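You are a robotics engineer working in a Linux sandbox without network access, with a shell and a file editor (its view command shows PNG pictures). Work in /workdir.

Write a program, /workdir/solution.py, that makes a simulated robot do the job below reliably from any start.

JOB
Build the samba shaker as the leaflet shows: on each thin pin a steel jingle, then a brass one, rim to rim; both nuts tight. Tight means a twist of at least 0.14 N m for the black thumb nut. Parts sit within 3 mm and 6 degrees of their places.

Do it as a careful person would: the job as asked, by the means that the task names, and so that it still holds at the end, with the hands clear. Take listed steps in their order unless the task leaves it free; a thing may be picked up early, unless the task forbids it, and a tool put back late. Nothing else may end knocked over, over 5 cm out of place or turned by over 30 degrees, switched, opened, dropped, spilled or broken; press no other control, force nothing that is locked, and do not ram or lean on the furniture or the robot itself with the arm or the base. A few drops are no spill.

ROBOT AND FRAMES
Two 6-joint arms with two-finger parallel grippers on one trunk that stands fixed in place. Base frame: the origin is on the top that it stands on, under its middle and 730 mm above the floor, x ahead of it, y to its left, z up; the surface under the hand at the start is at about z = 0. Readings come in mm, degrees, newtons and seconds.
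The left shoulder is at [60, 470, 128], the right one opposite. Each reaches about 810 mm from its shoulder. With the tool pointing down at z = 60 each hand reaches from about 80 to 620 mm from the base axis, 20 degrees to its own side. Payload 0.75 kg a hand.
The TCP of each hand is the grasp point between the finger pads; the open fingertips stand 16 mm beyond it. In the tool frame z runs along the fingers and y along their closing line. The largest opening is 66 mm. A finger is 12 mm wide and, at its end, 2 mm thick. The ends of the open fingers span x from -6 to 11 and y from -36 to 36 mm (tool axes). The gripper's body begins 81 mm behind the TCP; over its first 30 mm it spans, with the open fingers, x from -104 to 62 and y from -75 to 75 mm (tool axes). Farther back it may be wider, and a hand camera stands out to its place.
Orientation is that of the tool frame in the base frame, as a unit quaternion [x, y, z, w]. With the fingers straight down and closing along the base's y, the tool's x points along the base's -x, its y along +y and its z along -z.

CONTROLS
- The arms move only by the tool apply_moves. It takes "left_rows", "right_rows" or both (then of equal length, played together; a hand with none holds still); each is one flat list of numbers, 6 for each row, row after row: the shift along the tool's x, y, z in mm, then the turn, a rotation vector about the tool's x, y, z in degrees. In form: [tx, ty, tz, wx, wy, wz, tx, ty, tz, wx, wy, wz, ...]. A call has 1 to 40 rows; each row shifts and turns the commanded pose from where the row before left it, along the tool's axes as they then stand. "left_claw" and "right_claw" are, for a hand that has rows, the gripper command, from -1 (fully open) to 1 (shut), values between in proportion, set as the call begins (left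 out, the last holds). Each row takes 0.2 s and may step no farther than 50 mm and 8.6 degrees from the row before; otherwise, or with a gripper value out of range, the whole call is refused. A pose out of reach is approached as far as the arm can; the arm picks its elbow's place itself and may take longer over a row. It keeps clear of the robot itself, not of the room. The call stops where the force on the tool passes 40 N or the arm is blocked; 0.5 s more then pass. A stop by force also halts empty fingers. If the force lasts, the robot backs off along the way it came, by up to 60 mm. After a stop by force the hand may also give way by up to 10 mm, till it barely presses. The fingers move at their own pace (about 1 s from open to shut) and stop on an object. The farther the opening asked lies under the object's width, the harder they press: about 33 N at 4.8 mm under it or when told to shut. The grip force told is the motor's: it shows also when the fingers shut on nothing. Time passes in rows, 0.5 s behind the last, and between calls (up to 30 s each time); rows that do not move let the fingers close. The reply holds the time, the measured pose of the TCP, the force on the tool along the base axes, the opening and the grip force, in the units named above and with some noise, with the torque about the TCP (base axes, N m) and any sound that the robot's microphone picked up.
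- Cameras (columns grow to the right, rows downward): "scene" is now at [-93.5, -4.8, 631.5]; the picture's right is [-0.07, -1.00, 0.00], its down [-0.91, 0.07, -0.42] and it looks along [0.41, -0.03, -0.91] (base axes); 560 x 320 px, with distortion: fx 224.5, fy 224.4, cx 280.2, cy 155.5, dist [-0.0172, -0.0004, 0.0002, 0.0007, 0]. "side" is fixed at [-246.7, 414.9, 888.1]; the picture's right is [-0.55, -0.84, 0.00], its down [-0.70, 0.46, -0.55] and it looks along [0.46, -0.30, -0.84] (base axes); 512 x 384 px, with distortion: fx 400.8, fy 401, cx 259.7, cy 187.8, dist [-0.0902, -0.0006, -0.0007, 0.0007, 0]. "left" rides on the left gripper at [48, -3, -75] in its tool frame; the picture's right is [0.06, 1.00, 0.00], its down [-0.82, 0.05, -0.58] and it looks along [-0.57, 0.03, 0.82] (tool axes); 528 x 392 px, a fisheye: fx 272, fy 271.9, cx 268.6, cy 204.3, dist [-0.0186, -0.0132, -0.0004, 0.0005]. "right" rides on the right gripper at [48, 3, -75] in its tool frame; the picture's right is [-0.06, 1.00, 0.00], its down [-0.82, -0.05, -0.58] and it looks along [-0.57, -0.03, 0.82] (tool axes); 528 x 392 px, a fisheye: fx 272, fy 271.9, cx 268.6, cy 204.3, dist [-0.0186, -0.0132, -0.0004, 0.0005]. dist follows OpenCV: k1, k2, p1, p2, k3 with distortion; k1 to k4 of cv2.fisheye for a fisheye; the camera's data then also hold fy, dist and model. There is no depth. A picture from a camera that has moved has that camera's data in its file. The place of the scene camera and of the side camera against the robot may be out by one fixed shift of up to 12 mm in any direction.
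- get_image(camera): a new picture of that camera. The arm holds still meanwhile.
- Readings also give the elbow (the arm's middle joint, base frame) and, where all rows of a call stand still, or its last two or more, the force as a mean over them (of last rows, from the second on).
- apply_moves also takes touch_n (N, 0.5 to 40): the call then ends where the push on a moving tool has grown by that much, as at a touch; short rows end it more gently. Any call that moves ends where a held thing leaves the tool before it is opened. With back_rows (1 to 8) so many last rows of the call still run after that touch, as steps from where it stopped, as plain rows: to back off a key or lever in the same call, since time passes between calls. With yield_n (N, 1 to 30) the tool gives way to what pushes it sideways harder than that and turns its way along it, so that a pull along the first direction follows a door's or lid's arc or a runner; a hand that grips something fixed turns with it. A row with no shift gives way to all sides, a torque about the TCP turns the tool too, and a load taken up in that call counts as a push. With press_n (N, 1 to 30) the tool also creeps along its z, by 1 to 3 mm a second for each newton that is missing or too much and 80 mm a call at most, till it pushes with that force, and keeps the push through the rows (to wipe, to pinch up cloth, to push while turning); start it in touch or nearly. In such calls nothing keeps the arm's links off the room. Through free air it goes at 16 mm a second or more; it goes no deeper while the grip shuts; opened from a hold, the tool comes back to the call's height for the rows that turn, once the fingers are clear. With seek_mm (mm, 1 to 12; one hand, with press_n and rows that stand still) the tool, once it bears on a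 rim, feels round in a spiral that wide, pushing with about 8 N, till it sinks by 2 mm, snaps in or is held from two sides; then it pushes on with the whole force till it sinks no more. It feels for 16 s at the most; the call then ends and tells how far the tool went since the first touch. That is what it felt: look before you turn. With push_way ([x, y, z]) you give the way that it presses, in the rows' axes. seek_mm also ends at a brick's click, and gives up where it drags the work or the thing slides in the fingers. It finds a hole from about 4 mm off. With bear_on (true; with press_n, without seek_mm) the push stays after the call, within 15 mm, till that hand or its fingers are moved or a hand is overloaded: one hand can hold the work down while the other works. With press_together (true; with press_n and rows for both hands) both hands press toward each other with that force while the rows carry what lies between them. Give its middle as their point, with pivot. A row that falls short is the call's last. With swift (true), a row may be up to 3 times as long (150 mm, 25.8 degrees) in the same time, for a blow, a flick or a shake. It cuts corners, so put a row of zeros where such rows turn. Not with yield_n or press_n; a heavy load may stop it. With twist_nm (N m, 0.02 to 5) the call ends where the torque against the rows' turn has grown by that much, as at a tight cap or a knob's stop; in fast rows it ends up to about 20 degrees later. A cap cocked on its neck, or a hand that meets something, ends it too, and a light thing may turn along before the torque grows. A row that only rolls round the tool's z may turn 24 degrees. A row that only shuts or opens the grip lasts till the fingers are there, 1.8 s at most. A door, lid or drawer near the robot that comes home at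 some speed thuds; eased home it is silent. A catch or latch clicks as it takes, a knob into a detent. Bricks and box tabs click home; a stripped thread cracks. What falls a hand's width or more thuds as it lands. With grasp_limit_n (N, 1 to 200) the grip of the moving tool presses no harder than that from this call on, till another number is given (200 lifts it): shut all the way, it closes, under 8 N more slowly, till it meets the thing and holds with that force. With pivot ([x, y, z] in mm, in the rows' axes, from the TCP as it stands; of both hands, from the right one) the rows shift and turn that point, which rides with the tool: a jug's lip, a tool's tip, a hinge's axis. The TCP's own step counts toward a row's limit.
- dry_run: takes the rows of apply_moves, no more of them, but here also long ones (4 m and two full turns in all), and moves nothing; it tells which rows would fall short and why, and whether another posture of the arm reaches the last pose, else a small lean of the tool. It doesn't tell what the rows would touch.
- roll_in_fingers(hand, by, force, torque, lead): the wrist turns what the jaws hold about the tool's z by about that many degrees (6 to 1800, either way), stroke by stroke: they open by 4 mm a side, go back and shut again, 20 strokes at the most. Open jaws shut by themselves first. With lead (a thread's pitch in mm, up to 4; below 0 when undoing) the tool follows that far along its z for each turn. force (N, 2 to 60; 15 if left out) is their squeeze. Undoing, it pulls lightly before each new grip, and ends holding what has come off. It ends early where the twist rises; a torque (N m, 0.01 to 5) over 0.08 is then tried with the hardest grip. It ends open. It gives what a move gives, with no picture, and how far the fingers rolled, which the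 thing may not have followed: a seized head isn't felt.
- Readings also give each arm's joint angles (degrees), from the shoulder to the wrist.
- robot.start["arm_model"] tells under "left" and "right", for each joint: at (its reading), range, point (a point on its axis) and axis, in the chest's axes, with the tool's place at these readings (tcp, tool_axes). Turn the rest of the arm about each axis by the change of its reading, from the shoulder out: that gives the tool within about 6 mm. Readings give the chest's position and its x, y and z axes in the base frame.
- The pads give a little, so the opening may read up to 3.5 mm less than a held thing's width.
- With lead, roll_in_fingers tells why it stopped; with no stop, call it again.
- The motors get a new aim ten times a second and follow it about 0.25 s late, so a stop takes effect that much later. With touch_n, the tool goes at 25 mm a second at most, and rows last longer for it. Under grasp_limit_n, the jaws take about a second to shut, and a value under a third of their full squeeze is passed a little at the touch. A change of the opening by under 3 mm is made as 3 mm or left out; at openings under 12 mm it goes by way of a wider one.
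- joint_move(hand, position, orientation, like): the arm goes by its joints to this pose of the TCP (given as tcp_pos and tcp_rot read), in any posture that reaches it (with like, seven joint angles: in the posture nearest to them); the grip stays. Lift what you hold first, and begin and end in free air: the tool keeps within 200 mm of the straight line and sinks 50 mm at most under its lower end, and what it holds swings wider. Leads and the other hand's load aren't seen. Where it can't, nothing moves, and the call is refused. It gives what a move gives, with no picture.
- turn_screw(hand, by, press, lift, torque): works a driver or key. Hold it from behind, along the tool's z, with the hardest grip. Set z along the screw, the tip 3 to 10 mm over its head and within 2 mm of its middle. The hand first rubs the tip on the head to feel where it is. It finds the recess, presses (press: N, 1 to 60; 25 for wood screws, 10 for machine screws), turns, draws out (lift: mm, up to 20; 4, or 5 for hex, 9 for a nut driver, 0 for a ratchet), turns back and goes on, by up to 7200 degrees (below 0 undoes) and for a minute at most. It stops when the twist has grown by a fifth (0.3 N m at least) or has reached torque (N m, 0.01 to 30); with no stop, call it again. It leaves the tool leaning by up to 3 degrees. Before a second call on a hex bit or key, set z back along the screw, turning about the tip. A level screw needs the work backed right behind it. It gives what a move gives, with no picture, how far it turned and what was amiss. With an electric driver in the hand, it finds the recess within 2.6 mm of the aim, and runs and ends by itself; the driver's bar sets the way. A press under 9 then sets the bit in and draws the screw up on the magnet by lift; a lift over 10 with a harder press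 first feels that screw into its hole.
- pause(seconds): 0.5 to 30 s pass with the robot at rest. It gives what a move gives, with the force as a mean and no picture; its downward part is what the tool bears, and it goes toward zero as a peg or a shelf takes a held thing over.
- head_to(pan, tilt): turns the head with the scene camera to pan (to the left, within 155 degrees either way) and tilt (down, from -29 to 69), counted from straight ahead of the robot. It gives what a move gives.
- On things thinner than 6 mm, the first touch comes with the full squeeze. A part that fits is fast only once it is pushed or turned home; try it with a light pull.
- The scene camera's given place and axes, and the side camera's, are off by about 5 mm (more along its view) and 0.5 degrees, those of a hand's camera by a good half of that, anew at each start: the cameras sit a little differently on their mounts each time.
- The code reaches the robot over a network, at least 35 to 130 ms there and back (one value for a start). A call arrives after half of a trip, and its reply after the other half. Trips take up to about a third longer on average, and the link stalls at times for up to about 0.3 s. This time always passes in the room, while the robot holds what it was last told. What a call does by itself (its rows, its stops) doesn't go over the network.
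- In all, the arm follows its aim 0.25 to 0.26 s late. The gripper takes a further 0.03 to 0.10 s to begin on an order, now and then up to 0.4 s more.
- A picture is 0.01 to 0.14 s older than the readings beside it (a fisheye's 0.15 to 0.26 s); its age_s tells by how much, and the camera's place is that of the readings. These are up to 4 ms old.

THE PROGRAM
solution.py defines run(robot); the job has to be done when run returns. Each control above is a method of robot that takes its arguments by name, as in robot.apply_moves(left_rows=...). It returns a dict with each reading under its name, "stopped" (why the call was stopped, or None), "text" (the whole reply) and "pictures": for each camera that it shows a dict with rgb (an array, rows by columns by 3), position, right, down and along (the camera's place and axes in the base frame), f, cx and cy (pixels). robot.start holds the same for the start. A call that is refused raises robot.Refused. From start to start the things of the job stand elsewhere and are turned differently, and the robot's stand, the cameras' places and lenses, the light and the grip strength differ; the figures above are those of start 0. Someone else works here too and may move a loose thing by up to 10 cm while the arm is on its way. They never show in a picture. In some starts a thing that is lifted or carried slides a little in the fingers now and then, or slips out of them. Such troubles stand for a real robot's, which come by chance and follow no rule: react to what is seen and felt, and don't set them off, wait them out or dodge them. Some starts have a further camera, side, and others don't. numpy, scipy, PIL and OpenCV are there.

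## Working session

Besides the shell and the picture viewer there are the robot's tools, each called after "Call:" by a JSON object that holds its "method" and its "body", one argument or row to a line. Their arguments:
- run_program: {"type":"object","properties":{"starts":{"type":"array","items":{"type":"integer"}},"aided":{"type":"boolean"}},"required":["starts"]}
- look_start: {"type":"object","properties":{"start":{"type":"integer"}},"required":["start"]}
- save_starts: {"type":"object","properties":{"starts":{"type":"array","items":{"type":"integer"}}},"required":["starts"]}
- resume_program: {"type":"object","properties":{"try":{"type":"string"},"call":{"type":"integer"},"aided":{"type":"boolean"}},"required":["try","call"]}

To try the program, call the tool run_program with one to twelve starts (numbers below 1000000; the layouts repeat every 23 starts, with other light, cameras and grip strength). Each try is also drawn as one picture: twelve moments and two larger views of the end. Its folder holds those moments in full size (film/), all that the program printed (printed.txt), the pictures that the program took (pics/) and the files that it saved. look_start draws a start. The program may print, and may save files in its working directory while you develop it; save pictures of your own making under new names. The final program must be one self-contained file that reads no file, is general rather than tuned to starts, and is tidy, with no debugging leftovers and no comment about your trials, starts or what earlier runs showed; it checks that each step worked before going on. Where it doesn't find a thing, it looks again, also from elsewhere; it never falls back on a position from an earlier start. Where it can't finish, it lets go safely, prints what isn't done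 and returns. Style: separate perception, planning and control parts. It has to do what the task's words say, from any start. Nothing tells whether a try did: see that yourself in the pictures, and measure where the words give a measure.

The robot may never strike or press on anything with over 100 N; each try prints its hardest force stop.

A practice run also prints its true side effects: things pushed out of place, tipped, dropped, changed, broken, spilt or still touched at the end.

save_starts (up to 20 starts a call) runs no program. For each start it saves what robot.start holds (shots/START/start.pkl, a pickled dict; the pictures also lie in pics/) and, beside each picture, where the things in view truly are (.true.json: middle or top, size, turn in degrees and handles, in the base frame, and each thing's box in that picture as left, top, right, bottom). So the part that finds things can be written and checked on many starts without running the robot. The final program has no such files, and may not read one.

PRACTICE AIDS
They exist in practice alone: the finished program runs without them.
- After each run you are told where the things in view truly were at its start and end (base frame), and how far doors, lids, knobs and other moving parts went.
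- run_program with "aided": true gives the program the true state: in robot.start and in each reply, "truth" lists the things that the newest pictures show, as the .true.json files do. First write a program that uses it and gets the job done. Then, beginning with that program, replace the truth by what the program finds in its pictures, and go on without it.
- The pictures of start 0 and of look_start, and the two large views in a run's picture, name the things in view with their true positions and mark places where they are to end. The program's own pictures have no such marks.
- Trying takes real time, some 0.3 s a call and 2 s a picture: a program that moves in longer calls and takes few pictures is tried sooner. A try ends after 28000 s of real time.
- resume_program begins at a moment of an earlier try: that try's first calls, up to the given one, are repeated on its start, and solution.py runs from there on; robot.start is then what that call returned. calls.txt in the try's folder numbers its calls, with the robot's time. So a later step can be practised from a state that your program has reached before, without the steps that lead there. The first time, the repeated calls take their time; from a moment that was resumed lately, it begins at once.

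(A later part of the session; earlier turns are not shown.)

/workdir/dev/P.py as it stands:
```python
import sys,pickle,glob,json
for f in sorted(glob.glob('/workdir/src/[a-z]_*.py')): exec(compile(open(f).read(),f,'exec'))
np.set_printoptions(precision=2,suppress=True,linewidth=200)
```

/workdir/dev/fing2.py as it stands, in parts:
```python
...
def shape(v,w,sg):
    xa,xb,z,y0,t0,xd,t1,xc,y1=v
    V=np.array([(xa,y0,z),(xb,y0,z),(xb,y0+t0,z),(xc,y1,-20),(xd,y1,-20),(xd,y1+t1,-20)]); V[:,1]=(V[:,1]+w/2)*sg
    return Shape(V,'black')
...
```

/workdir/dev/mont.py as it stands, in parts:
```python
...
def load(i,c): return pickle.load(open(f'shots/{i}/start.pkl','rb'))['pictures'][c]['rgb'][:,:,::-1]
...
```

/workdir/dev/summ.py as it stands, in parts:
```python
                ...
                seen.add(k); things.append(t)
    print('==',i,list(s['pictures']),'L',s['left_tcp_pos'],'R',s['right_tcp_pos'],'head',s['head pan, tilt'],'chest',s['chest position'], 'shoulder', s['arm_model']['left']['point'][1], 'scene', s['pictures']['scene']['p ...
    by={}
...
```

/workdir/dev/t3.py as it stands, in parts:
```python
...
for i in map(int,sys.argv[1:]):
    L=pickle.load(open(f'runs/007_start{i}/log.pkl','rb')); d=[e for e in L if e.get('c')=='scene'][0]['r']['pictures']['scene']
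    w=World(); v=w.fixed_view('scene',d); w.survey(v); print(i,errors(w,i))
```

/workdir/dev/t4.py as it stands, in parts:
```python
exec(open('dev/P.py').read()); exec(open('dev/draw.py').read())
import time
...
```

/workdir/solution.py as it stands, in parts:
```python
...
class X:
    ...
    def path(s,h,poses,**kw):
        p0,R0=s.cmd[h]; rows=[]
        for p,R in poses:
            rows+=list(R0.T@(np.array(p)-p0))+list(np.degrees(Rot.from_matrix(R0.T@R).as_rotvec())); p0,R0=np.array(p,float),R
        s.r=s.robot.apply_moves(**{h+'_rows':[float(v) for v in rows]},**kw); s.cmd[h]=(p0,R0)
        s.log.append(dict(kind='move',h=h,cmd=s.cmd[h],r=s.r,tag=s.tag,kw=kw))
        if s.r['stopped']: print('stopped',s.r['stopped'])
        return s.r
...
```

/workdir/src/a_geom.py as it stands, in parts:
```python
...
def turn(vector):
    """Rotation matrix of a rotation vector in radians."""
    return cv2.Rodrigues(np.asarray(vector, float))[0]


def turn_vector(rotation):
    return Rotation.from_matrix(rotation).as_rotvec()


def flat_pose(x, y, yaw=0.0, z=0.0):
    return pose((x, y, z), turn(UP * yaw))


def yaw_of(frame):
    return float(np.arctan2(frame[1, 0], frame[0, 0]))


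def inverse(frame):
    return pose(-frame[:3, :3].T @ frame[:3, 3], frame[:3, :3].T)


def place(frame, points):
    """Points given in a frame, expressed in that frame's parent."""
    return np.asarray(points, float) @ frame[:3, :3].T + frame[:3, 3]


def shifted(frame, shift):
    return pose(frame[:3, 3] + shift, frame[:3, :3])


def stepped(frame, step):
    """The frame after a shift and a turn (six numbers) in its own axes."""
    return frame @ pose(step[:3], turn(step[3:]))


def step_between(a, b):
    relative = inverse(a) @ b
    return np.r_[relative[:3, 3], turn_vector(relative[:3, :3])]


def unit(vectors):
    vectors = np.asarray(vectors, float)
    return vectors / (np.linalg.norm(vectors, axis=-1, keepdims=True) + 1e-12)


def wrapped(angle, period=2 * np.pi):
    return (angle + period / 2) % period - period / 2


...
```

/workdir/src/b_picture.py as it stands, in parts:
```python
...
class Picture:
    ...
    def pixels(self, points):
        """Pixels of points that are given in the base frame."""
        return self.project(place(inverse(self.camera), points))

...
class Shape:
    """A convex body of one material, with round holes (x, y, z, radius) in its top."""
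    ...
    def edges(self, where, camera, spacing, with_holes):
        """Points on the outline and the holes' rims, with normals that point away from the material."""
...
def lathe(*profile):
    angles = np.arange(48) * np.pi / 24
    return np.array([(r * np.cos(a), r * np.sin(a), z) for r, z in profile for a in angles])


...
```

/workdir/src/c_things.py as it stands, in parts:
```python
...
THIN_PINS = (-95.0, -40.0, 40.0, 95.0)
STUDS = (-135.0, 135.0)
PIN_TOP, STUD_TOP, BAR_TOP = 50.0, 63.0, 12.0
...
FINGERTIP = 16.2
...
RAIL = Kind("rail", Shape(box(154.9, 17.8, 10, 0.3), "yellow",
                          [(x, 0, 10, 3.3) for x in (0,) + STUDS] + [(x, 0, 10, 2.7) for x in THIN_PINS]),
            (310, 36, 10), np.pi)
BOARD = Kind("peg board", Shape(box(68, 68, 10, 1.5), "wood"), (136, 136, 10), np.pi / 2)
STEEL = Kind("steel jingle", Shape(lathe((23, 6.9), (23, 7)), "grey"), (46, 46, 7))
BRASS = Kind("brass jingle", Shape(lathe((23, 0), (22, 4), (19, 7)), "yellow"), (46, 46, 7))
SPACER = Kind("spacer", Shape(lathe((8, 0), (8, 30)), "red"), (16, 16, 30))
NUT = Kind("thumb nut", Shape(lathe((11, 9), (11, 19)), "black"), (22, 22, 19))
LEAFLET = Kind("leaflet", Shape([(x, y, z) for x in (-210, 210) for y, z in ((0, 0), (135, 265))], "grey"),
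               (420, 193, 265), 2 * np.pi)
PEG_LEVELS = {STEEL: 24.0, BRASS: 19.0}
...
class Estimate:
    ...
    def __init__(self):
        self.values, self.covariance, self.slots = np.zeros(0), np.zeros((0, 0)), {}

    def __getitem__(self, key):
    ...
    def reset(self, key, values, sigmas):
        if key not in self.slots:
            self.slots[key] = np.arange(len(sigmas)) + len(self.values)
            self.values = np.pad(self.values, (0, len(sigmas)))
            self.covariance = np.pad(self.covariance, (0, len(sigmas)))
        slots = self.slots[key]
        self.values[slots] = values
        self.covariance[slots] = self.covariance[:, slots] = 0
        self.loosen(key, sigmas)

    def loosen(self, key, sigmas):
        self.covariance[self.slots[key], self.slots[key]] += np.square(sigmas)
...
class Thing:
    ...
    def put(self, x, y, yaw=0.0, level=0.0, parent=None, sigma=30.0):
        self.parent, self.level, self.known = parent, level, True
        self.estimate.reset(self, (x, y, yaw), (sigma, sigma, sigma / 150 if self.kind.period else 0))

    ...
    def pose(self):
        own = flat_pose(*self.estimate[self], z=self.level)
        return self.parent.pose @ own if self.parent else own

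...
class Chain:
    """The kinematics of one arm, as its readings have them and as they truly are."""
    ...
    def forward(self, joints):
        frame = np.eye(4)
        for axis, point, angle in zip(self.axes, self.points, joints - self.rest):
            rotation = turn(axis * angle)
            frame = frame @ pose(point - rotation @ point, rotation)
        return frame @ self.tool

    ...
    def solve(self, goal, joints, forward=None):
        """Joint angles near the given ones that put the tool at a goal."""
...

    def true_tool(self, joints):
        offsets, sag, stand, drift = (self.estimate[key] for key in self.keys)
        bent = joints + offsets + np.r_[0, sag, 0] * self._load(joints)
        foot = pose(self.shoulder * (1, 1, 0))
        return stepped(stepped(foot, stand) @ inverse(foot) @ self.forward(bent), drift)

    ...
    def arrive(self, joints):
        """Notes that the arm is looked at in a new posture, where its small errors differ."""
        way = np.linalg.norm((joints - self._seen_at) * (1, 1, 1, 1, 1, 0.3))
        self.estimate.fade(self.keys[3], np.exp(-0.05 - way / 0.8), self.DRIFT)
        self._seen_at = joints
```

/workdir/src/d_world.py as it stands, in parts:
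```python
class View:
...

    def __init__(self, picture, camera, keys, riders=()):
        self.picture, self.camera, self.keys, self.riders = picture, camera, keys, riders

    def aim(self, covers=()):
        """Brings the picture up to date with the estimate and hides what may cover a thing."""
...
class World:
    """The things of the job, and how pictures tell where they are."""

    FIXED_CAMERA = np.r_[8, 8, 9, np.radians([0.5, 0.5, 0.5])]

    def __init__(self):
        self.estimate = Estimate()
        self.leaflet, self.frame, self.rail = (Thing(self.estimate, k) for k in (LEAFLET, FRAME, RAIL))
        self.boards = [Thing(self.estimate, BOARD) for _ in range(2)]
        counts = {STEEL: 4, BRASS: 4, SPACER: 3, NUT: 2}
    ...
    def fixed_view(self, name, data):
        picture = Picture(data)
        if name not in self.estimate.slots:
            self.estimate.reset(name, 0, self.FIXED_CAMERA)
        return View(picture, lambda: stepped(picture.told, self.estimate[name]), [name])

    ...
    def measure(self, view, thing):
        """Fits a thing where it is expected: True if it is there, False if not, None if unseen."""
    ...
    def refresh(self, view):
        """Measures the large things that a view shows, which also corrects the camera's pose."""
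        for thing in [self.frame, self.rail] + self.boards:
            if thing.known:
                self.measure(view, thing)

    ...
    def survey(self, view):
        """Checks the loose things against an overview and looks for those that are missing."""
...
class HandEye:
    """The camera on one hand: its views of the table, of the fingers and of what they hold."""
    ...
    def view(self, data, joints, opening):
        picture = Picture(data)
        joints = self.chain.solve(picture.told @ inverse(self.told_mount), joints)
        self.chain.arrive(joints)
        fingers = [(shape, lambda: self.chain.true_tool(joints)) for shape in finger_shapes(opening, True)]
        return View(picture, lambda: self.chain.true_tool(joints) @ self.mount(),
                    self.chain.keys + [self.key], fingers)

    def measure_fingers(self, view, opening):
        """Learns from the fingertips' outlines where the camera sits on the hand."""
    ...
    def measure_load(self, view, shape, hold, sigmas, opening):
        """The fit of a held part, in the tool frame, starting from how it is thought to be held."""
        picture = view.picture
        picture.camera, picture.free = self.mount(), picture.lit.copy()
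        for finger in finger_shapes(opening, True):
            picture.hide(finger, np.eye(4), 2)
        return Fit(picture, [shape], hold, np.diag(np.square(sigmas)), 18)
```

```bash
cd /workdir; python3 - <<'E'
s=open('/workdir/src/c_things.py').read()
s=s.replace('''        self.values, self.covariance, self.slots = np.zeros(0), np.zeros((0, 0)), {}
''','''        self.values, self.covariance = np.zeros(0), np.zeros((0, 0))
        self.slots, self.first_sigmas = {}, {}
''')
s=s.replace('''        self.loosen(key, sigmas)

    def loosen(''','''        self.first_sigmas[key] = sigmas
        self.loosen(key, sigmas)

    def doubt_all(self):
        """Keeps the values as a first guess but forgets how sure they were."""
        for key, sigmas in self.first_sigmas.items():
            self.reset(key, self[key], sigmas)

    def loosen(''')
s=s.replace('''               (420, 193, 265), 2 * np.pi)''','''               (420, 193, 265), 2 * np.pi,
               [Shape([(x, y, z) for x in (-210, 210) for y, z in ((0, 0), (135, 265), (193, 0))], "grey")])''')
s=s.replace('''    def true_tool(self, joints):
''','''    def posture(self, tool):
        """The joint angles, elbow up, at which the tool truly has a pose."""
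        x, y, _ = place(tool, (0, 0, -self.WRIST)) - self.shoulder
        seed = np.array([self.axes[0, 2] * np.arctan2(y, x), 0.2, 1.5, 0, 1.4, 0])
        return wrapped(self.solve(tool, seed, self.true_tool))

    def true_tool(self, joints):
''')
open('/workdir/src/c_things.py','w').write(s)
s=open('/workdir/src/d_world.py').read()
s=s.replace('''    def __init__(self, picture, camera, keys, riders=()):
        self.picture, self.camera, self.keys, self.riders = picture, camera, keys, riders
''','''    def __init__(self, picture, camera, keys, riders=(), joints=None):
        self.picture, self.camera, self.keys = picture, camera, keys
        self.riders, self.joints = list(riders), joints
''').replace("self.chain.keys + [self.key], fingers)","self.chain.keys + [self.key], fingers, joints)")
open('/workdir/src/d_world.py','w').write(s)
E
cat > src/e_plan.py <<'E'


# ======================================================================================
# PLANNING: grasps, clearances and routes
# ======================================================================================

TOOL_DOWN = np.diag([-1.0, 1.0, -1.0])
REACH = 586.0
CLEAR_HEIGHT = 84.0
TILTS = np.radians([0, 7, 13, 19, 25])


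class Grip:
    """Where a kind of part is gripped: at which height, by which point of the tool, and how wide."""

    def __init__(self, height, tool_point, width, opening):
        self.height, self.tool_point = height, np.array(tool_point, float)
        self.width, self.opening = width, opening


GRIPS = {STEEL: Grip(4.5, (3.5, 0, 10.5), 46, 60), BRASS: Grip(2.5, (3.5, 0, 11.5), 46, 60),
         SPACER: Grip(21, (3.5, 0, 9), 16, 34), RAIL: Grip(5, (4, 0, 12.5), 36, 54),
         NUT: Grip(14.5, (0, 0, 10), 22, 40)}


def tool_pose(point, heading, tilt=0.0, tool_point=(0, 0, 0)):
    """The tool over a point, its camera looking along heading and its fingers leaning that way."""
    rotation = turn(UP * heading) @ turn((0, -tilt, 0)) @ TOOL_DOWN
    return pose(point - rotation @ tool_point, rotation)


def grasp_pose(kind, where, heading, tilt):
    """The tool's pose for gripping a part, with the fingertips just off the table at the lowest."""
    grip = GRIPS[kind]
    tool = tool_pose(where[:3, 3] + UP * grip.height, heading, tilt, grip.tool_point)
    lowest = place(tool, [(-1, 0, FINGERTIP), (9, 0, FINGERTIP)])[:, 2].min()
    return shifted(tool, UP * max(0, 1.2 - lowest))


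def hand_points(opening):
    """Points on the surface of the fingers, the gripper's body and the wrist, in the tool frame."""
    points = []
    for back in (0, 4, 9, 15, 22, 30, 38, 47, 57, 68, 80):
        for x in np.linspace(-1 - 0.35 * back, 9 + 0.19 * back, 3 + back // 20):
            for y in opening / 2 + np.linspace(0, 2 + 0.45 * back, 2 + back // 20):
                points += [(x, y, FINGERTIP - back), (x, -y, FINGERTIP - back)]
    for z in (-81, -111):
        points += [(x, y, z) for x in np.linspace(-45, 45, 4) for y in np.linspace(-75, 75, 7)]
        points += [(x, y, z) for x in (-104, -75, 64) for y in (-30, 0, 30)]
    points += [(68, y, -68) for y in (-22, 0, 22)]
    return np.vstack([points, lathe((50, -150), (45, -210))[::6]])


class Room:
    """What stands in the hands' way, as convex bodies."""

    NORMALS = unit(np.vstack([lathe((1, 0))[::3], lathe((1, 0.51), (1, -0.3))[::6], [UP]]))
    ROBOT = [lathe((48, 0), (45, 55)), np.vstack([lathe((28, 0)), lathe((28, 560)) - (170, 0, 0)])] + [
        lathe(*profile) + (60, y, 0) for y in (-470, 470) for profile in (((112, 0), (112, 15)), ((62, 0), (62, 150)))]

    def __init__(self, things):
        bodies = [(np.eye(4), vertices) for vertices in self.ROBOT]
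        for thing in things:
            where = thing.pose
            bodies += [(where, shape.vertices) for shape in [thing.kind.shape] + thing.kind.extras]
        self.bodies = [(inverse(where), (vertices @ self.NORMALS.T).max(0)) for where, vertices in bodies]

    def clearance(self, points):
        """The least distance of each set of points (the last but one axis) from everything."""
        least = np.full(points.shape[:-2], 99.0)
        flat = points.reshape(-1, 3)
        middle = flat.mean(0)
        radius = np.linalg.norm(flat - middle, axis=1).max()
        for local, extents in self.bodies:
            if (place(local, middle) @ self.NORMALS.T - extents).max() < radius + 30:
                least = np.minimum(least, (place(local, points) @ self.NORMALS.T - extents).max(-1).min(-1))
        return least


def within_reach(chain, tool):
    span = place(tool, (0, 0, -chain.WRIST)) - chain.shoulder
    return np.linalg.norm(span) < REACH and np.hypot(*span[:2]) > 105


def outward(chain, point):
    """The heading from an arm's shoulder to a point."""
    return float(np.arctan2(*(point - chain.shoulder)[1::-1]))


def carry_pose(tool, kind=None, hold=None):
    """The pose straight over a tool pose at which the fingers and their load clear everything."""
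    lowest = place(tool, (4, 0, FINGERTIP + 3))[2]
    if kind is not None:
        lowest = min(lowest, (tool @ hold)[2, 3])
    return shifted(tool, UP * max(0, CLEAR_HEIGHT - lowest))


def best_grasp(chain, room, kind, where, tilt, opening):
    """The cost and heading of the best way to hold a part at a place; the cost may be infinite."""
    natural = outward(chain, where[:3, 3])
    headings = yaw_of(where) + np.array([0, np.pi]) if kind.period else natural + np.radians(np.arange(-135, 136, 15))
    options = []
    for heading in headings:
        tool = grasp_pose(kind, where, heading, tilt)
        roll = abs(wrapped(heading - natural))
        if roll < 2.6 and within_reach(chain, carry_pose(tool, kind, inverse(tool) @ where)):
            options.append((roll, heading, tool))
    if not options:
        return np.inf, natural
    points = hand_points(opening)
    clearances = room.clearance(np.array([place(tool, points) for _, _, tool in options]))
    costs = [roll + 0.15 * max(0, 9 - gap) ** 2 + (np.inf if gap < -3 else 0)
             for (roll, _, _), gap in zip(options, clearances)]
    return min(costs), options[int(np.argmin(costs))][1]


class Transfer:
    """One arm's way of taking a part from one place to another."""

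    def __init__(self, cost=np.inf, arm=None, tilt=0.0, take=0.0, give=0.0, target=None):
        self.cost, self.arm, self.tilt, self.target = cost, arm, tilt, target
        self.take_heading, self.give_heading = take, give


def plan_transfer(arms, room, kind, source, target, tilts=TILTS):
    best, grip = Transfer(), GRIPS[kind]
    for arm, tilt in itertools.product(arms, tilts):
        strain = sum(np.linalg.norm(p[:3, 3] - arm.chain.shoulder) for p in (source, target)) / 400
        base = strain + (tilt / 0.22) ** 2
        if base < best.cost:
            giving, give = best_grasp(arm.chain, room, kind, target, tilt, grip.width + 8)
            taking, take = best_grasp(arm.chain, room, kind, source, tilt, grip.opening) if giving < np.inf else (0, 0)
            if base + taking + giving < best.cost:
                best = Transfer(base + taking + giving, arm, tilt, take, give, target)
    return best


def plan_relay(arms, room, kind, source, target, tilts):
    """The first of two transfers that take a part to its place by way of a spot on the table."""
    spots = np.mgrid[70:470:20, -160:161:20, 0:1].reshape(3, -1).T.astype(float)
    gaps = room.clearance(spots[:, None] + lathe((kind.width / 2, 1), (kind.width / 2, kind.height))[::4])
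    spans = np.max([np.linalg.norm(spots - arm.chain.shoulder * (1, 1, 0), axis=1) for arm in arms], 0)
    ranks = np.maximum(spans, 520) + 4 * np.maximum(0, 35 - gaps) + np.where(gaps < 12, np.inf, 0)
    best = Transfer()
    for index in np.argsort(ranks)[:6]:
        spot = flat_pose(*spots[index, :2], yaw_of(source))
        first = plan_transfer(arms, room, kind, source, spot)
        first.cost += plan_transfer(arms, room, kind, spot, target, tilts).cost + 0.1 * max(0, 30 - gaps[index])
        if first.cost < best.cost:
            best = first
    return best


def plan_route(chain, room, start, goal, points):
    """Postures from start to a goal pose, drawn in and raised as far as the room asks for."""
    end = chain.posture(goal)
    first = chain.true_tool(start)
    count = int(max(np.linalg.norm(goal[:3, 3] - first[:3, 3]) / 30, abs(end - start).max() / 0.1,
                    abs(end - start)[[0, 5]].sum() / 0.11, abs(end - start)[0] * 550 / 34)) + 1
    shares = np.arange(1, count + 1) / count
    guesses = [start + share * (end - start) for share in shares]
    best = None
    for pull, lift in ((0, 0), (0, 40), (50, 30), (110, 60)):
        tools = []
        for share, joints in zip(shares, guesses):
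            tool, bulge = chain.true_tool(joints), min(1, 3 * share, 3 - 3 * share)
            tool[2, 3] = first[2, 3] + share * (goal[2, 3] - first[2, 3]) + lift * bulge
            inward = (chain.shoulder - tool[:3, 3]) * (1, 1, 0)
            tools.append(shifted(tool, unit(inward) * bulge * np.clip(np.linalg.norm(inward) - 200, 0, pull)))
        gaps = [room.clearance(place(tool, points)) for tool in tools]
        score = min(min(gaps), 12) - 20 * (lift > 0 and not all(within_reach(chain, t) for t in tools[:-1]))
        if best is None or score > best[0] + 1:
            best = score, tools
        if score >= min(12, gaps[-1] - 1):
            break
    return [chain.solve(tool, joints, chain.true_tool) for tool, joints in zip(best[1], guesses)]
E
cat > src/f_arm.py <<'E'


# ======================================================================================
# CONTROL: one arm, moved in its true pose with the joints' friction made up for
# ======================================================================================


class Arm:
    PLAY = np.radians([0.28, 0.5, 0.45, 0.15, 0.15, 0.35])

    def __init__(self, robot, side, estimate):
        self.robot, self.side, self.estimate = robot, side, estimate
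        self.chain = Chain(estimate, robot.start, side)
        self.eye = None
        self.load, self.hold = None, None
        self.note(robot.start)
        self.command, self.lead, self.slack = self.joints, np.zeros(6), np.zeros(6)
        self.in_step = False

    def note(self, reply):
        """Takes the readings of a reply."""
        def read(name):
            return reply[f"{self.side}_{name}"]

        self.reading = pose(read("tcp_pos"), Rotation.from_quat(read("tcp_rot")).as_matrix())
        self.joints = self.chain.solve(self.reading, np.radians(read("joint angles"))[Chain.JOINTS])
        self.opening, self.force = read("grip_width"), np.array(read("contact_force"))
        self.reply = reply
        return reply

    @property
    def tool(self):
        return self.chain.true_tool(self.joints)

    def look(self):
        """A view from the hand's camera, taken once the arm is at rest."""
        for _ in range(3):
            data = self.robot.get_image(camera=self.side)["pictures"][self.side]
            if self.eye is None:
                self.eye = HandEye(self.estimate, self.chain, self.side, self.reading, data)
            before, view = self.tool, self.eye.view(data, self.joints, self.opening)
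            self.joints = view.joints
            if np.linalg.norm(self.tool[:3, 3] - before[:3, 3]) < 1.0:
                break
        return view

    def send(self, rows, opening=None, **options):
        options[f"{self.side}_rows"] = [float(v) for row in rows for v in np.r_[row[:3], np.degrees(row[3:])]]
        if opening is not None:
            options[f"{self.side}_claw"] = float(np.clip(1 - opening / 33, -1, 1))
        return self.note(self.robot.apply_moves(**options))

    def drive(self, postures, free=True, **options):
        """Moves through postures; `free` tells that nothing is touched on the way."""
        rows, last = [], self.joints
        for joints in postures:
            self.slack = np.where(abs(joints - last) > 1e-4, np.sign(joints - last) * self.PLAY, self.slack)
            command, last = joints + self.lead + self.slack, joints
            step = step_between(self.chain.forward(self.command), self.chain.forward(command))
            count = int(max(np.linalg.norm(step[:3]) / 45, np.linalg.norm(step[3:]) / 0.135)) + 1
            tools = [self.chain.forward(c) for c in np.linspace(self.command, command, count + 1)]
            rows += [step_between(a, b) for a, b in zip(tools, tools[1:])]
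            self.command = command
        for first in range(0, len(rows), 40):
            reply = self.send(rows[first:first + 40], **options)
            if reply["stopped"]:
                self.lose_step()
                return False
        if free:
            self.lead = np.clip(self.command - self.joints - self.slack, -0.04, 0.04)
        return True

    def lose_step(self):
        """Notes that the robot has changed the commanded pose by itself."""
        self.command, self.in_step = self.joints, False

    def regain_step(self):
        """Sets the commanded pose anew, in free air."""
        if not self.in_step:
            self.command, self.lead, self.slack = self.joints, np.zeros(6), np.zeros(6)
            tool = self.chain.forward(self.command)
            self.note(self.robot.joint_move(hand=self.side, position=[float(v) for v in tool[:3, 3]],
                                            orientation=[float(v) for v in Rotation.from_matrix(tool[:3, :3]).as_quat()]))
            self.lead, self.in_step = self.command - self.joints, True

    def line(self, goal, pace=25.0, **options):
        """Moves straight to a pose, by about `pace` mm a row."""
        start, joints, postures = self.tool, self.joints, []
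        step = step_between(start, goal)
        count = int(max(np.linalg.norm(step[:3]) / pace, np.linalg.norm(step[3:]) / 0.1)) + 1
        for share in np.arange(1, count + 1) / count:
            joints = self.chain.solve(stepped(start, share * step), joints, self.chain.true_tool)
            postures.append(joints)
        return self.drive(postures, **options)

    def travel(self, room, goal, **options):
        """Rises clear of the things on the table and swings round to a pose."""
        self.rise()
        points = hand_points(self.opening)
        if self.load is not None:
            points = np.vstack([points, place(self.hold, self.load.kind.shape.vertices[::4])])
        return self.drive(plan_route(self.chain, room, self.joints, goal, points), **options)

    def rise(self):
        above = carry_pose(self.tool, self.load and self.load.kind, self.hold)
        if above[2, 3] > self.tool[2, 3] + 6:
            self.line(above)
        self.regain_step()

    def settle(self, goal, point=(0, 0, 0), tolerance=0.5, height_tolerance=1.2, yaw_tolerance=0.02, tries=9):
        """Works a point of the tool onto its place in a goal pose, with the large joints and the roll."""
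        limits = np.array([tolerance, height_tolerance, yaw_tolerance])
        stuck = np.zeros(6, bool)
        for _ in range(tries):
            tool = self.tool
            miss = np.r_[place(goal, point) - place(tool, point), turn_vector(goal[:3, :3] @ tool[:3, :3].T)[2]]
            if (np.array([np.hypot(*miss[:2]), abs(miss[2]), abs(miss[3])]) < limits).all():
                return True
            jacobian = self.chain.jacobian(self.joints)
            spins = tool[:3, :3] @ jacobian[3:]
            slopes = np.vstack([tool[:3, :3] @ jacobian[:3] + np.cross(spins.T, tool[:3, :3] @ point).T, spins[2]])
            change, used = np.zeros(6), [0, 1, 2, 5]
            change[used] = np.linalg.solve(slopes[:, used], miss)
            change[(abs(slopes * change) < 0.6 * limits[[0, 0, 1, 2], None]).all(0)] = 0
            change = np.where(stuck, np.sign(change) * np.maximum(abs(change), 0.002), change)
            before = self.joints
            if not self.drive([before + change]):
                return False
            stuck = (change != 0) & ((self.joints - before) * np.sign(change) < 0.0005)
        return False

    def set_opening(self, opening, **options):
        self.send([np.zeros(6)], opening, **options)
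E
cat > src/g_job.py <<'E'


# ======================================================================================
# THE JOB
# ======================================================================================


class Unfinished(Exception):
    """A step of the job that can't be done."""


class Seat:
    """A part's place on the frame."""

    def __init__(self, kind, along, level):
        self.kind, self.along, self.level = kind, along, level
        self.pin_top = STUD_TOP if along in STUDS or kind is RAIL else PIN_TOP
        self.part = None

    def __str__(self):
        return f"{self.kind.name} at {self.along:+.0f} mm along the frame"


class Job:
    def __init__(self, robot):
        self.robot, self.world = robot, World()
        self.arms = [Arm(robot, side, self.world.estimate) for side in ("left", "right")]
        self.seats = ([Seat(STEEL, x, BAR_TOP) for x in THIN_PINS] + [Seat(BRASS, x, BAR_TOP + 7) for x in THIN_PINS]
                      + [Seat(SPACER, x, BAR_TOP) for x in (0.0,) + STUDS] + [Seat(RAIL, 0.0, 42.0)]
                      + [Seat(NUT, x, 52.0) for x in STUDS])
        self.active = list(self.arms)

    def room(self, without=None):
        return Room([t for t in self.world.things if t is not without])

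    def seat_pose(self, seat):
        return self.world.frame.pose @ flat_pose(seat.along, 0, z=seat.level)

    def park(self, arm):
        if arm in self.active:
            heading = np.sign(arm.chain.shoulder[1]) * 0.6
            point = place(flat_pose(*arm.chain.shoulder[:2], heading), (225, 0, 260))
            arm.travel(self.room(), tool_pose(point, heading))
            self.active.remove(arm)

    def use(self, arm):
        """Clears the table for one arm."""
        for other in self.arms:
            if other is not arm:
                self.park(other)
        self.active = [arm]

    def overview(self):
        for arm in self.arms:
            self.park(arm)
        view = self.world.fixed_view("scene", self.robot.get_image(camera="scene")["pictures"]["scene"])
        self.world.survey(view)
        return view

    def calibrate(self):
        self.robot.head_to(pan=0, tilt=62)
        for arm in self.arms:
            arm.line(shifted(arm.tool, np.array([-40, 0, max(0, 270 - arm.tool[2, 3])])), opening=66)
        scene, views = self.overview(), []
        for arm in self.arms:
            self.use(arm)
            near = min((place(self.world.frame.pose, (x, 0, 0)) for x in (-150, 150)),
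                       key=lambda p: np.linalg.norm(p - arm.chain.shoulder))
            heading = outward(arm.chain, near)
            span = np.linalg.norm((near - arm.chain.shoulder)[:2])
            for more, height, roll, tilt in ((-20, 200, 0.0, 0.0), (20, 150, 1.3, 0.0), (60, 130, -1.3, 0.0), (90, 120, 0.0, 0.2)):
                point = place(flat_pose(*arm.chain.shoulder[:2], heading), (np.clip(span + more, 220, 520), 0, height))
                arm.travel(self.room(), tool_pose(point, heading + roll, tilt))
                view = arm.look()
                if not any(a is arm for a, _ in views):
                    arm.eye.measure_fingers(view, arm.opening)
                self.world.refresh(view)
                views.append((arm, view))
        self.world.estimate.doubt_all()
        self.world.refresh(scene)
        for index, (arm, view) in enumerate(views):
            arm.chain.arrive(view.joints)
            if index % 4 == 0:
                arm.eye.measure_fingers(view, arm.opening)
            self.world.refresh(view)

    def look(self, arm):
        view = arm.look()
        if arm.load is not None:
            fit = arm.eye.measure_load(view, arm.load.kind.shape, arm.hold, (2, 1, 2, 0.03, 0.05, 0.03), arm.opening)
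            self.last_hold = fit
            if fit.support > 0.5:
                arm.hold = fit.pose
            view.riders.append((arm.load.kind.shape, lambda: arm.chain.true_tool(view.joints) @ arm.hold))
        self.world.refresh(view)
        return view

    def plan(self, seat):
        target = self.seat_pose(seat)
        tilts = TILTS[:1] if seat.kind is NUT else TILTS
        spare = [t for t in self.world.things if t.kind is seat.kind and t.parent is not self.world.frame]
        plans = [(plan_transfer(self.arms, self.room(t), t.kind, t.pose, target, tilts), t) for t in spare]
        if min(p.cost for p, _ in plans) == np.inf:
            plans = [(plan_relay(self.arms, self.room(t), t.kind, t.pose, target, tilts), t) for t in spare]
        return min(plans, key=lambda entry: entry[0].cost)

    def pick(self, transfer, part):
        arm, grip = transfer.arm, GRIPS[part.kind]

        def grasp():
            heading = transfer.take_heading
            if part.kind.period:
                heading += wrapped(yaw_of(part.pose) - heading, np.pi)
            return grasp_pose(part.kind, part.pose, heading, transfer.tilt)

        self.use(arm)
        arm.travel(self.room(), carry_pose(grasp()), opening=grip.opening)
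        if not self.world.measure(self.look(arm), part):
            return False
        arm.line(shifted(grasp(), UP * (part.kind.height + 14)))
        if not self.world.measure(self.look(arm), part):
            return False
        arm.line(shifted(grasp(), UP * 6), 10)
        arm.settle(shifted(grasp(), UP * 6), grip.tool_point, 1.0, 2.0)
        arm.line(shifted(grasp(), UP * 1), 5)
        arm.settle(grasp(), grip.tool_point, 0.8, 0.9)
        arm.hold = inverse(arm.tool) @ part.pose
        arm.hold[1, 3] = 0
        arm.set_opening(0)
        if abs(arm.opening - grip.width + 1.5) > 3.5:
            arm.set_opening(grip.opening)
            return False
        arm.load, part.held, part.known = part, True, False
        arm.rise()
        self.look(arm)
        return True

    def held_pose(self, transfer, where):
        """The tool's pose that brings the held part upright to a place."""
        arm = transfer.arm
        tool = tool_pose(np.zeros(3), transfer.give_heading, transfer.tilt)
        part = tool @ arm.hold
        axis = np.cross(part[:3, 2], UP)
        rotation = turn(unit(axis) * np.arcsin(np.linalg.norm(axis))) @ tool[:3, :3]
        if arm.load.kind.period:
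            rotation = turn(UP * wrapped(yaw_of(where) - yaw_of(rotation @ arm.hold[:3, :3]), np.pi)) @ rotation
        return pose(where[:3, 3] - rotation @ arm.hold[:3, 3], rotation)

    def release(self, arm):
        part = arm.load
        arm.set_opening(GRIPS[part.kind].width + 8)
        arm.load, part.held = None, False
        return part

    def put_down(self, transfer):
        arm = transfer.arm
        arm.travel(self.room(), carry_pose(self.held_pose(transfer, transfer.target), arm.load.kind, arm.hold))
        self.look(arm)
        goal = self.held_pose(transfer, transfer.target)
        lowest = min(0, place(goal, [(-1, 0, FINGERTIP), (9, 0, FINGERTIP)])[:, 2].min())
        arm.line(shifted(goal, UP * (10 - lowest)), 15)
        arm.line(shifted(goal, UP * (2 - lowest)), 4)
        arm.settle(shifted(goal, UP * (1 - lowest)), arm.hold[:3, 3], 3, 1)
        where = arm.tool @ arm.hold
        self.release(arm).put(*where[:2, 3], yaw_of(where), sigma=3)
        arm.rise()

    def mount(self, transfer, seat):
        arm = transfer.arm

        def above(height):
            return self.held_pose(transfer, shifted(self.seat_pose(seat), UP * (height - seat.level)))

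        arm.travel(self.room(), above(CLEAR_HEIGHT))
        self.look(arm)
        for attempt in range(5):
            arm.line(above(seat.pin_top + 12), 12)
            self.look(arm)
            arm.line(above(seat.pin_top + 5), 4)
            arm.settle(above(seat.pin_top + 4), arm.hold[:3, 3], 0.45, 1.5, 0.003 if seat.kind is RAIL else 0.03)
            depth = seat.pin_top - (7 if seat.kind is BRASS else 0) - 8
            arm.line(above(depth), 3, free=False)
            if (arm.tool @ arm.hold)[2, 3] < depth + 4:
                break
            self.world.estimate.loosen(self.world.frame, (1, 1, 0.006))
        else:
            raise Unfinished(seat)
        goal = above(seat.level + 4)
        arm.line(goal, 6, free=False)
        seat.part = self.release(arm)
        seat.part.put(seat.along, 0, level=seat.level, parent=self.world.frame, sigma=0.6)
        self.world.estimate.loosen(self.world.frame, (1, 1, 0.006))
        arm.rise()
        return self.world.measure(self.look(arm), seat.part)

    def fill(self, seat):
        for _ in range(5):
            transfer, part = self.plan(seat)
            if transfer.cost == np.inf:
                break
            if not self.pick(transfer, part):
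                self.overview()
            elif transfer.target[2, 3] < 1:
                self.put_down(transfer)
            else:
                self.mount(transfer, seat)
                return
        raise Unfinished(seat)

    def build(self):
        self.calibrate()
        for seat in self.seats[:12]:
            self.fill(seat)
        self.overview()


def run(robot):
    Job(robot).build()
E
cat > dev/hooks.py <<'E'


# ---- development hooks
import pickle, time, sys, traceback, os
np.set_printoptions(precision=1, suppress=True, linewidth=220)
class Rec:
    def __init__(s, robot): s.r=robot; s.start=robot.start; s.Refused=robot.Refused; s.n=0; s.t=0; s.log=[]
    def __getattr__(s, name):
        if name.startswith('__') or name=='r': raise AttributeError(name)
        def f(**kw):
            s.n+=1
            r=getattr(s.r,name)(**kw); s.t=r.get('t',s.t)
            if r.get('stopped'): say('   STOPPED',name,r['stopped'][:200])
            if 'sound' in r['text'].lower() or 'heard' in r['text'].lower(): say('   SOUND',[l for l in r['text'].split('\n') if 'sound' in l.lower() or 'heard' in l.lower()])
            if name in('roll_in_fingers',) or 'seek_mm' in kw or 'twist_nm' in kw: say('   TEXT',[l for l in r['text'].split('\n') if not l.startswith(('left_','right_','chest','head pan','t:'))])
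            s.log.append((s.n,name,kw,{k:v for k,v in r.items() if k not in('pictures',)})); return r
        return f
REC=None
def say(*a): print('[%d]'%(REC.n if REC else 0),*a)
def wrap(cls,name,after=None,before=None):
    f0=getattr(cls,name)
    def f(self,*a,**k):
        c=before(self,*a,**k) if before else None
        r=f0(self,*a,**k)
        if after: after(self,r,c,*a,**k)
        return r
    setattr(cls,name,f)
def overlay(view,world,scale=2,extra=()):
    p=view.aim(); im=cv2.resize(np.ascontiguousarray(p.rgb[...,::-1]).astype(np.uint8),None,fx=scale,fy=scale,interpolation=cv2.INTER_CUBIC)
    items=[(s,t.pose) for t in world.things if t.kind is not LEAFLET for s in [t.kind.shape]+t.kind.extras[2:]]+[(s,w()) for s,w in view.riders[2:]]+list(extra)
    for s,w in items:
        pts,_=s.edges(w,p.camera,0.02,True)
        for x,y in (p.pixels(pts)+.5)*scale-.5:
            if abs(x)<4000 and abs(y)<4000: cv2.circle(im,(int(x*16),int(y*16)),10,(255,0,255),-1,cv2.LINE_AA,4)
    return im
VIEWS=[]; NOTE=[]
def m_before(self,view,thing): self.last_fit=None; return thing.pose.copy()
def m_after(self,r,p0,view,thing):
    f=self.last_fit
    if r is not None and f is not None and view.joints is not None: NOTE.append('%s%s %.2f %s'%(thing.kind.name[:3],'' if r else '!!!',f.support,(f.pose[:3,3]-p0[:3,3]) if thing.kind is not BOARD else ''))
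    if not thing.kind.period and view.joints is not None: say('   measure',NOTE[-1] if r is not None and NOTE else 'unseen'); NOTE.clear()
wrap(World,'measure',m_after,m_before)
def l_after(self,view,c,arm):
    h=''
    if arm.load is not None: f=self.last_hold; h='hold %.2f %s tilt %s'%(f.support,f.pose[:3,3],np.degrees(np.arcsin(f.pose[:2,2])))
    say('   look',arm.side,'z %.0f'%arm.tool[2,3],h,' | '.join(NOTE)); NOTE.clear()
    cv2.imwrite('v%04d.jpg'%REC.n,overlay(view,self.world,1.5),[1,88])
    VIEWS.append(dict(n=REC.n,side=arm.side,camera=view.camera(),mount=arm.eye.mount(),opening=arm.opening,load=arm.load and arm.load.kind.name,hold=arm.hold,things=[(t.kind.name,t.pose) for t in self.world.things]))
wrap(Job,'look',l_after,lambda *a:NOTE.clear())
def s_after(self,r,n0,goal,point=(0,0,0),*a,**k): say('   settle',r,REC.n-n0,place(self.tool,point)-place(goal,point),'rot',np.degrees(turn_vector(self.tool[:3,:3]@goal[:3,:3].T)))
wrap(Arm,'settle',s_after,lambda *a,**k:REC.n)
def li_after(self,r,c,goal,*a,**k):
    if k.get('free') is False: say('   push',self.tool[:3,3]-goal[:3,3],'F',self.force)
wrap(Arm,'line',li_after)
wrap(Arm,'set_opening',lambda self,r,c,o,**k:say('   opening',o,'->',self.opening))
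wrap(Job,'plan',lambda self,r,c,seat,*a:say('PLAN t=%.0f'%REC.t,seat,'cost %.1f'%r[0].cost,r[0].arm and r[0].arm.side,'tilt %.0f'%np.degrees(r[0].tilt),'from',r[1].pose[:3,3],'head %.0f %.0f'%tuple(np.degrees([r[0].take_heading,r[0].give_heading])),'to',r[0].target is not None and r[0].target[:3,3]))
def run(robot):
    global REC
    REC=Rec(robot); job=Job(REC); t0=time.time()
    try: job.build()
    except Exception: traceback.print_exc(file=sys.stdout)
    say('END robot t %.0f real %.0f cpu %.0f'%(REC.t,time.time()-t0,time.process_time()), os.getcwd(), os.path.exists('/workdir/src'))
    pickle.dump(dict(views=VIEWS,log=REC.log),open('log.pkl','wb'))
E
cat > dev/build.sh <<'E'
#!/bin/bash
cd /workdir; cat src/[a-z]_*.py > solution.py; for f in "$@"; do cat dev/$f.py >> solution.py; done; python3 -m py_compile solution.py && wc -l solution.py
E
chmod +x dev/build.sh; dev/build.sh hooks
cat > dev/t5.py <<'E'
exec(open('dev/P.py').read())
import time
class R: pass
for i in range(12):
    L=pickle.load(open(f'runs/007_start{i}/log.pkl','rb')); d=[e for e in L if e.get('c')=='scene'][0]['r']['pictures']['scene']
    r=R(); r.start=L[0]['r']; j=Job(r); j.world.survey(j.world.fixed_view('scene',d)); out=[]; t0=time.time()
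    for seat in j.seats:
        s=''
        for _ in range(2):
            tr,part=j.plan(seat)
            if tr.cost==np.inf: s+='XXX'; break
            s+='%s%.0f(%.0f)'%(tr.arm.side[0],np.degrees(tr.tilt),tr.cost)
            if tr.target[2,3]<1: part.put(*tr.target[:2,3],yaw_of(tr.target)); s+='>'
            else: part.put(seat.along,0,level=seat.level,parent=j.world.frame); break
        out.append(s)
    print(i,'%.0fs'%(time.time()-t0),' '.join(out))
E
python3 dev/t5.py
```

```text
1373 solution.py
0 6s l7(3) l0(2) l0(2) l0(2) r0(6) r0(6) r0(7) r13(9) l0(2) r0(2) l0(2) l0(3) r0(2) r19(9)>l0(2)
1 4s l25(7) l13(4) l0(3) l0(3) r0(7) r0(6) r0(7) r13(9) r0(2) r0(2) l0(2) r0(4) r0(2) r0(4)>l0(2)
2 3s l25(9) l13(4) l0(3) l0(3) r0(6) r0(6) r0(7) r0(7) l0(2) r0(2) r7(4) r0(4) r0(1) l0(2)
3 4s l13(4) l0(3) l0(3) l0(3) r0(6) r0(7) r0(7) r13(9) l0(2) r7(3) l0(3) l0(3) r0(2) r0(5)>l0(2)
4 6s l0(5)>r0(3) l19(5) l0(3) l0(3) r0(6) r0(6) r0(7) r0(7) r0(3) r7(3) l0(2) r0(4) r0(2) r0(4)>l0(2)
5 7s l0(5)>r0(3) l0(5)>r0(3) l13(4) l0(3) r0(6) r0(6) r0(7) r0(7) r0(2) r0(3) l7(3) r0(4) r0(1) r0(2)
6 7s r25(7) l0(5)>r7(3) l19(5) l7(3) r0(6) r0(6) r0(6) r0(7) r0(2) r0(2) r0(3) r0(3) r0(2) r0(3)
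7 6s l0(5)>r0(3) l19(5) l0(3) l0(3) r0(6) r0(6) r0(7) r0(7) r0(2) r0(2) l0(2) r0(3) r0(2) r0(4)
8 7s r19(5) l0(5)>r0(3) l13(4) l0(3) r0(6) r0(6) r0(6) r0(7) r0(2) l0(5)>r0(2) l25(7) r0(2) r0(2) r0(2)
9 5s l0(5)>r0(3) l25(7) l7(3) l0(3) r0(6) r0(6) r0(7) r0(7) r0(2) r0(2) l0(2) r0(3) r0(1) l0(2)
10 5s l0(2) l0(2) l0(2) l0(3) r0(7) r0(7) r25(13) r0(9)>l0(6) l0(2) r0(2) l13(4) r13(5) r0(2) r0(4)>l0(2)
11 4s l13(4) l0(3) l0(3) l0(3) r0(7) r0(7) r7(8) r19(11) r0(2) r0(2) l7(3) l0(4) r0(2) r0(4)>l0(2)
```

Call:
{"method": "run_program", "body": {
  "starts": [0]
}}

```text
start 0: the program ran to its end; ended at 258 s after 203 calls; force stops 0; side effects: jingle brass is still touched; picture: runs/008_start0/film.png
truly, at the start (base frame, mm): green shaker frame middle [161.0, 28.0, 32.0], turned -89.0 degrees; steel jingle middle [250.0, 341.0, 28.0], turned -82.0 degrees; steel jingle middle [328.0, 352.0, 28.0], turned -82.0 degrees; steel jingle middle [262.0, 264.0, 28.0], turned -82.0 degrees; steel jingle middle [339.0, 275.0, 28.0], turned -82.0 degrees; brass jingle middle [232.0, -213.0, 23.0], turned -89.0 degrees; brass jingle middle [310.0, -211.0, 23.0], turned -89.0 degrees; brass jingle middle [234.0, -291.0, 23.0], turned -89.0 degrees; brass jingle middle [312.0, -289.0, 23.0], turned -89.0 degrees; red spacer middle [97.0, 279.0, 15.0], turned -53.0 degrees; red spacer middle [340.0, 80.0, 15.0], turned 118.0 degrees; red spacer middle [294.0, -365.0, 15.0], turned 46.0 degrees; yellow top rail middle [286.0, 45.0, 5.0], turned -86.0 degrees; black thumb nut middle [163.0, -361.0, 10.0], turned -109.0 degrees; black thumb nut middle [70.0, 40.0, 10.0], turned -79.0 degrees; shaker leaflet middle [495.0, -55.0, 133.0], turned -92.0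 degrees
truly, at the end (base frame, mm): green shaker frame middle [169.0, 30.0, 32.0], turned -86.0 degrees; steel jingle middle [172.0, -80.0, 34.0], turned -67.0 degrees; steel jingle middle [167.0, 69.0, 16.0], turned -152.0 degrees; steel jingle middle [160.0, -35.0, 16.0], turned -115.0 degrees; steel jingle middle [161.0, 126.0, 16.0], turned -136.0 degrees; brass jingle middle [231.0, -215.0, 23.0], turned -89.0 degrees; brass jingle middle [309.0, -213.0, 23.0], turned -89.0 degrees; brass jingle middle [175.0, -65.0, 47.0], turned -53.0 degrees; brass jingle middle [311.0, -291.0, 23.0], turned -88.0 degrees; red spacer middle [97.0, 279.0, 15.0], turned -53.0 degrees; red spacer middle [340.0, 80.0, 15.0], turned 118.0 degrees; red spacer middle [294.0, -365.0, 15.0], turned 46.0 degrees; yellow top rail middle [286.0, 45.0, 5.0], turned -86.0 degrees; black thumb nut middle [163.0, -361.0, 10.0], turned -109.0 degrees; black thumb nut middle [70.0, 40.0, 10.0], turned -79.0 degrees; jingle peg board middle [270.0, -253.0, 16.0], turned -89.0 degrees
1] PLAN t=192 brass jingle at -95 mm along the frame cost 6.3 right tilt 0 from [ 236.8 -288.    19. ] head 46 74 to [175.6 -57.5  19. ]
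[144]    look right z 105  rai 0.97 [-4.1 -2.8 -5.7] | peg 0.95 
[144]    measure bra 0.72 [ 1.3  0.8 -0. ]
[147]    look right z 55  rai 0.94 [ 4.4 -2.2  1.5] | peg 0.95 
[147]    measure bra 0.77 [-0.7 -0.5  1. ]
[148]    settle True 0 [-0.7 -0.6 -1.3] rot [ 0.1 -0.1  0.1]
[152]    settle True 3 [-0.2 -0.   0.4] rot [-0.  -0.  -0.1]
[153]    opening 0 -> 43.8
[156]    look right z 102 hold 0.74 [ 1.5 -0.2 14.1] tilt [ 1.4 -0.1] peg 0.94 
[158]    look right z 98 hold 0.91 [ 1.6 -0.1 14.4] tilt [3.  0.9] fra 0.94 [-0.8  3.9 -0.1] | rai 0.98 [-4.6  3.4 -1. ] | peg 0.95  | peg 0.93 
[160]    look right z 75 hold 0.89 [ 1.7 -0.1 14.4] tilt [3.1 1.1] fra 0.84 [ 4.2 -2.9 -0.4] | rai 0.83 [ 1.4 -4.1  1. ] | peg 0.97  | peg 1.00 
[168]    settle True 7 [ 0.2 -0.4 -1.2] rot [-0.1  0.3  0.1]
[169]    push [0.9 0.1 8.2] F [-0.5 -2.4 14.5]
[171]    look right z 74 hold 0.18 [-5.5 -3.6  8.9] tilt [-0.   0.3] fra 0.89 [ 0.1 -4.4  1.2] | rai 0.90 [ 2.2 -0.9  1.3] | peg 1.00  | peg 0.97 
[180]    settle True 8 [0.  0.2 1.4] rot [0.1 0.1 0.2]
[181]    push [1.9 2.8 6.6] F [-0.2  1.   9.5]
[183]    look right z 75 hold 0.18 [-5.5 -3.6  8.9] tilt [-0.   0.3] fra 0.93 [-0.5 -2.   0.8] | rai 0.91 [-0.4 -0.5  0.6] | peg 1.00  | peg 1.00 
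[186]    settle True 2 [ 0.1  0.  -0.3] rot [-0.1 -0.2  0.3]
[187]    push [-0.2  0.8  7.7] F [-0.2 -1.1 12.6]
[189]    look right z 76 hold 0.18 [-5.4 -3.6  9. ] tilt [-0.   0.2] fra 0.90 [ 0.5 -0.5  0.4] | rai 0.89 [ 0.  -0.1  0.4] | peg 0.97  | peg 1.00 
[193]    settle True 3 [-0.1  0.2 -0.3] rot [ 0.3 -0.1  0.3]
[194]    push [-0.1  0.8  7.7] F [-0.2 -1.1 14.7]
[196]    look right z 76 hold 0.18 [-5.4 -3.7  9. ] tilt [-0.   0.1] fra 0.92 [-0.5 -0.3  0.3] | rai 0.89 [-0.5 -0.2  0.2] | peg 0.97  | peg 1.00 
[202]    settle True 5 [ 0.1 -0.4 -0.5] rot [ 0.1 -0.1  0.3]
[203]    push [0.2 0.5 6.9] F [ 0.5  1.  12.8]
Traceback (most recent call last):
  File "solution.py", line 1370, in run
    try: job.build()
         ~~~~~~~~~^^
  File "solution.py", line 1305, in build
    self.fill(seat)
    ~~~~~~~~~^^^^^^
  File "solution.py", line 1298, in fill
    self.mount(transfer, seat)
    ~~~~~~~~~~^^^^^^^^^^^^^^^^
  File "solution.py", line 1279, in mount
    raise Unfinished(seat)
<run_path>.Unfinished: brass jingle at -95 mm along the frame
[203] END robot t 258 real 221 cpu 18 /workdir/runs/008_start0 True
```

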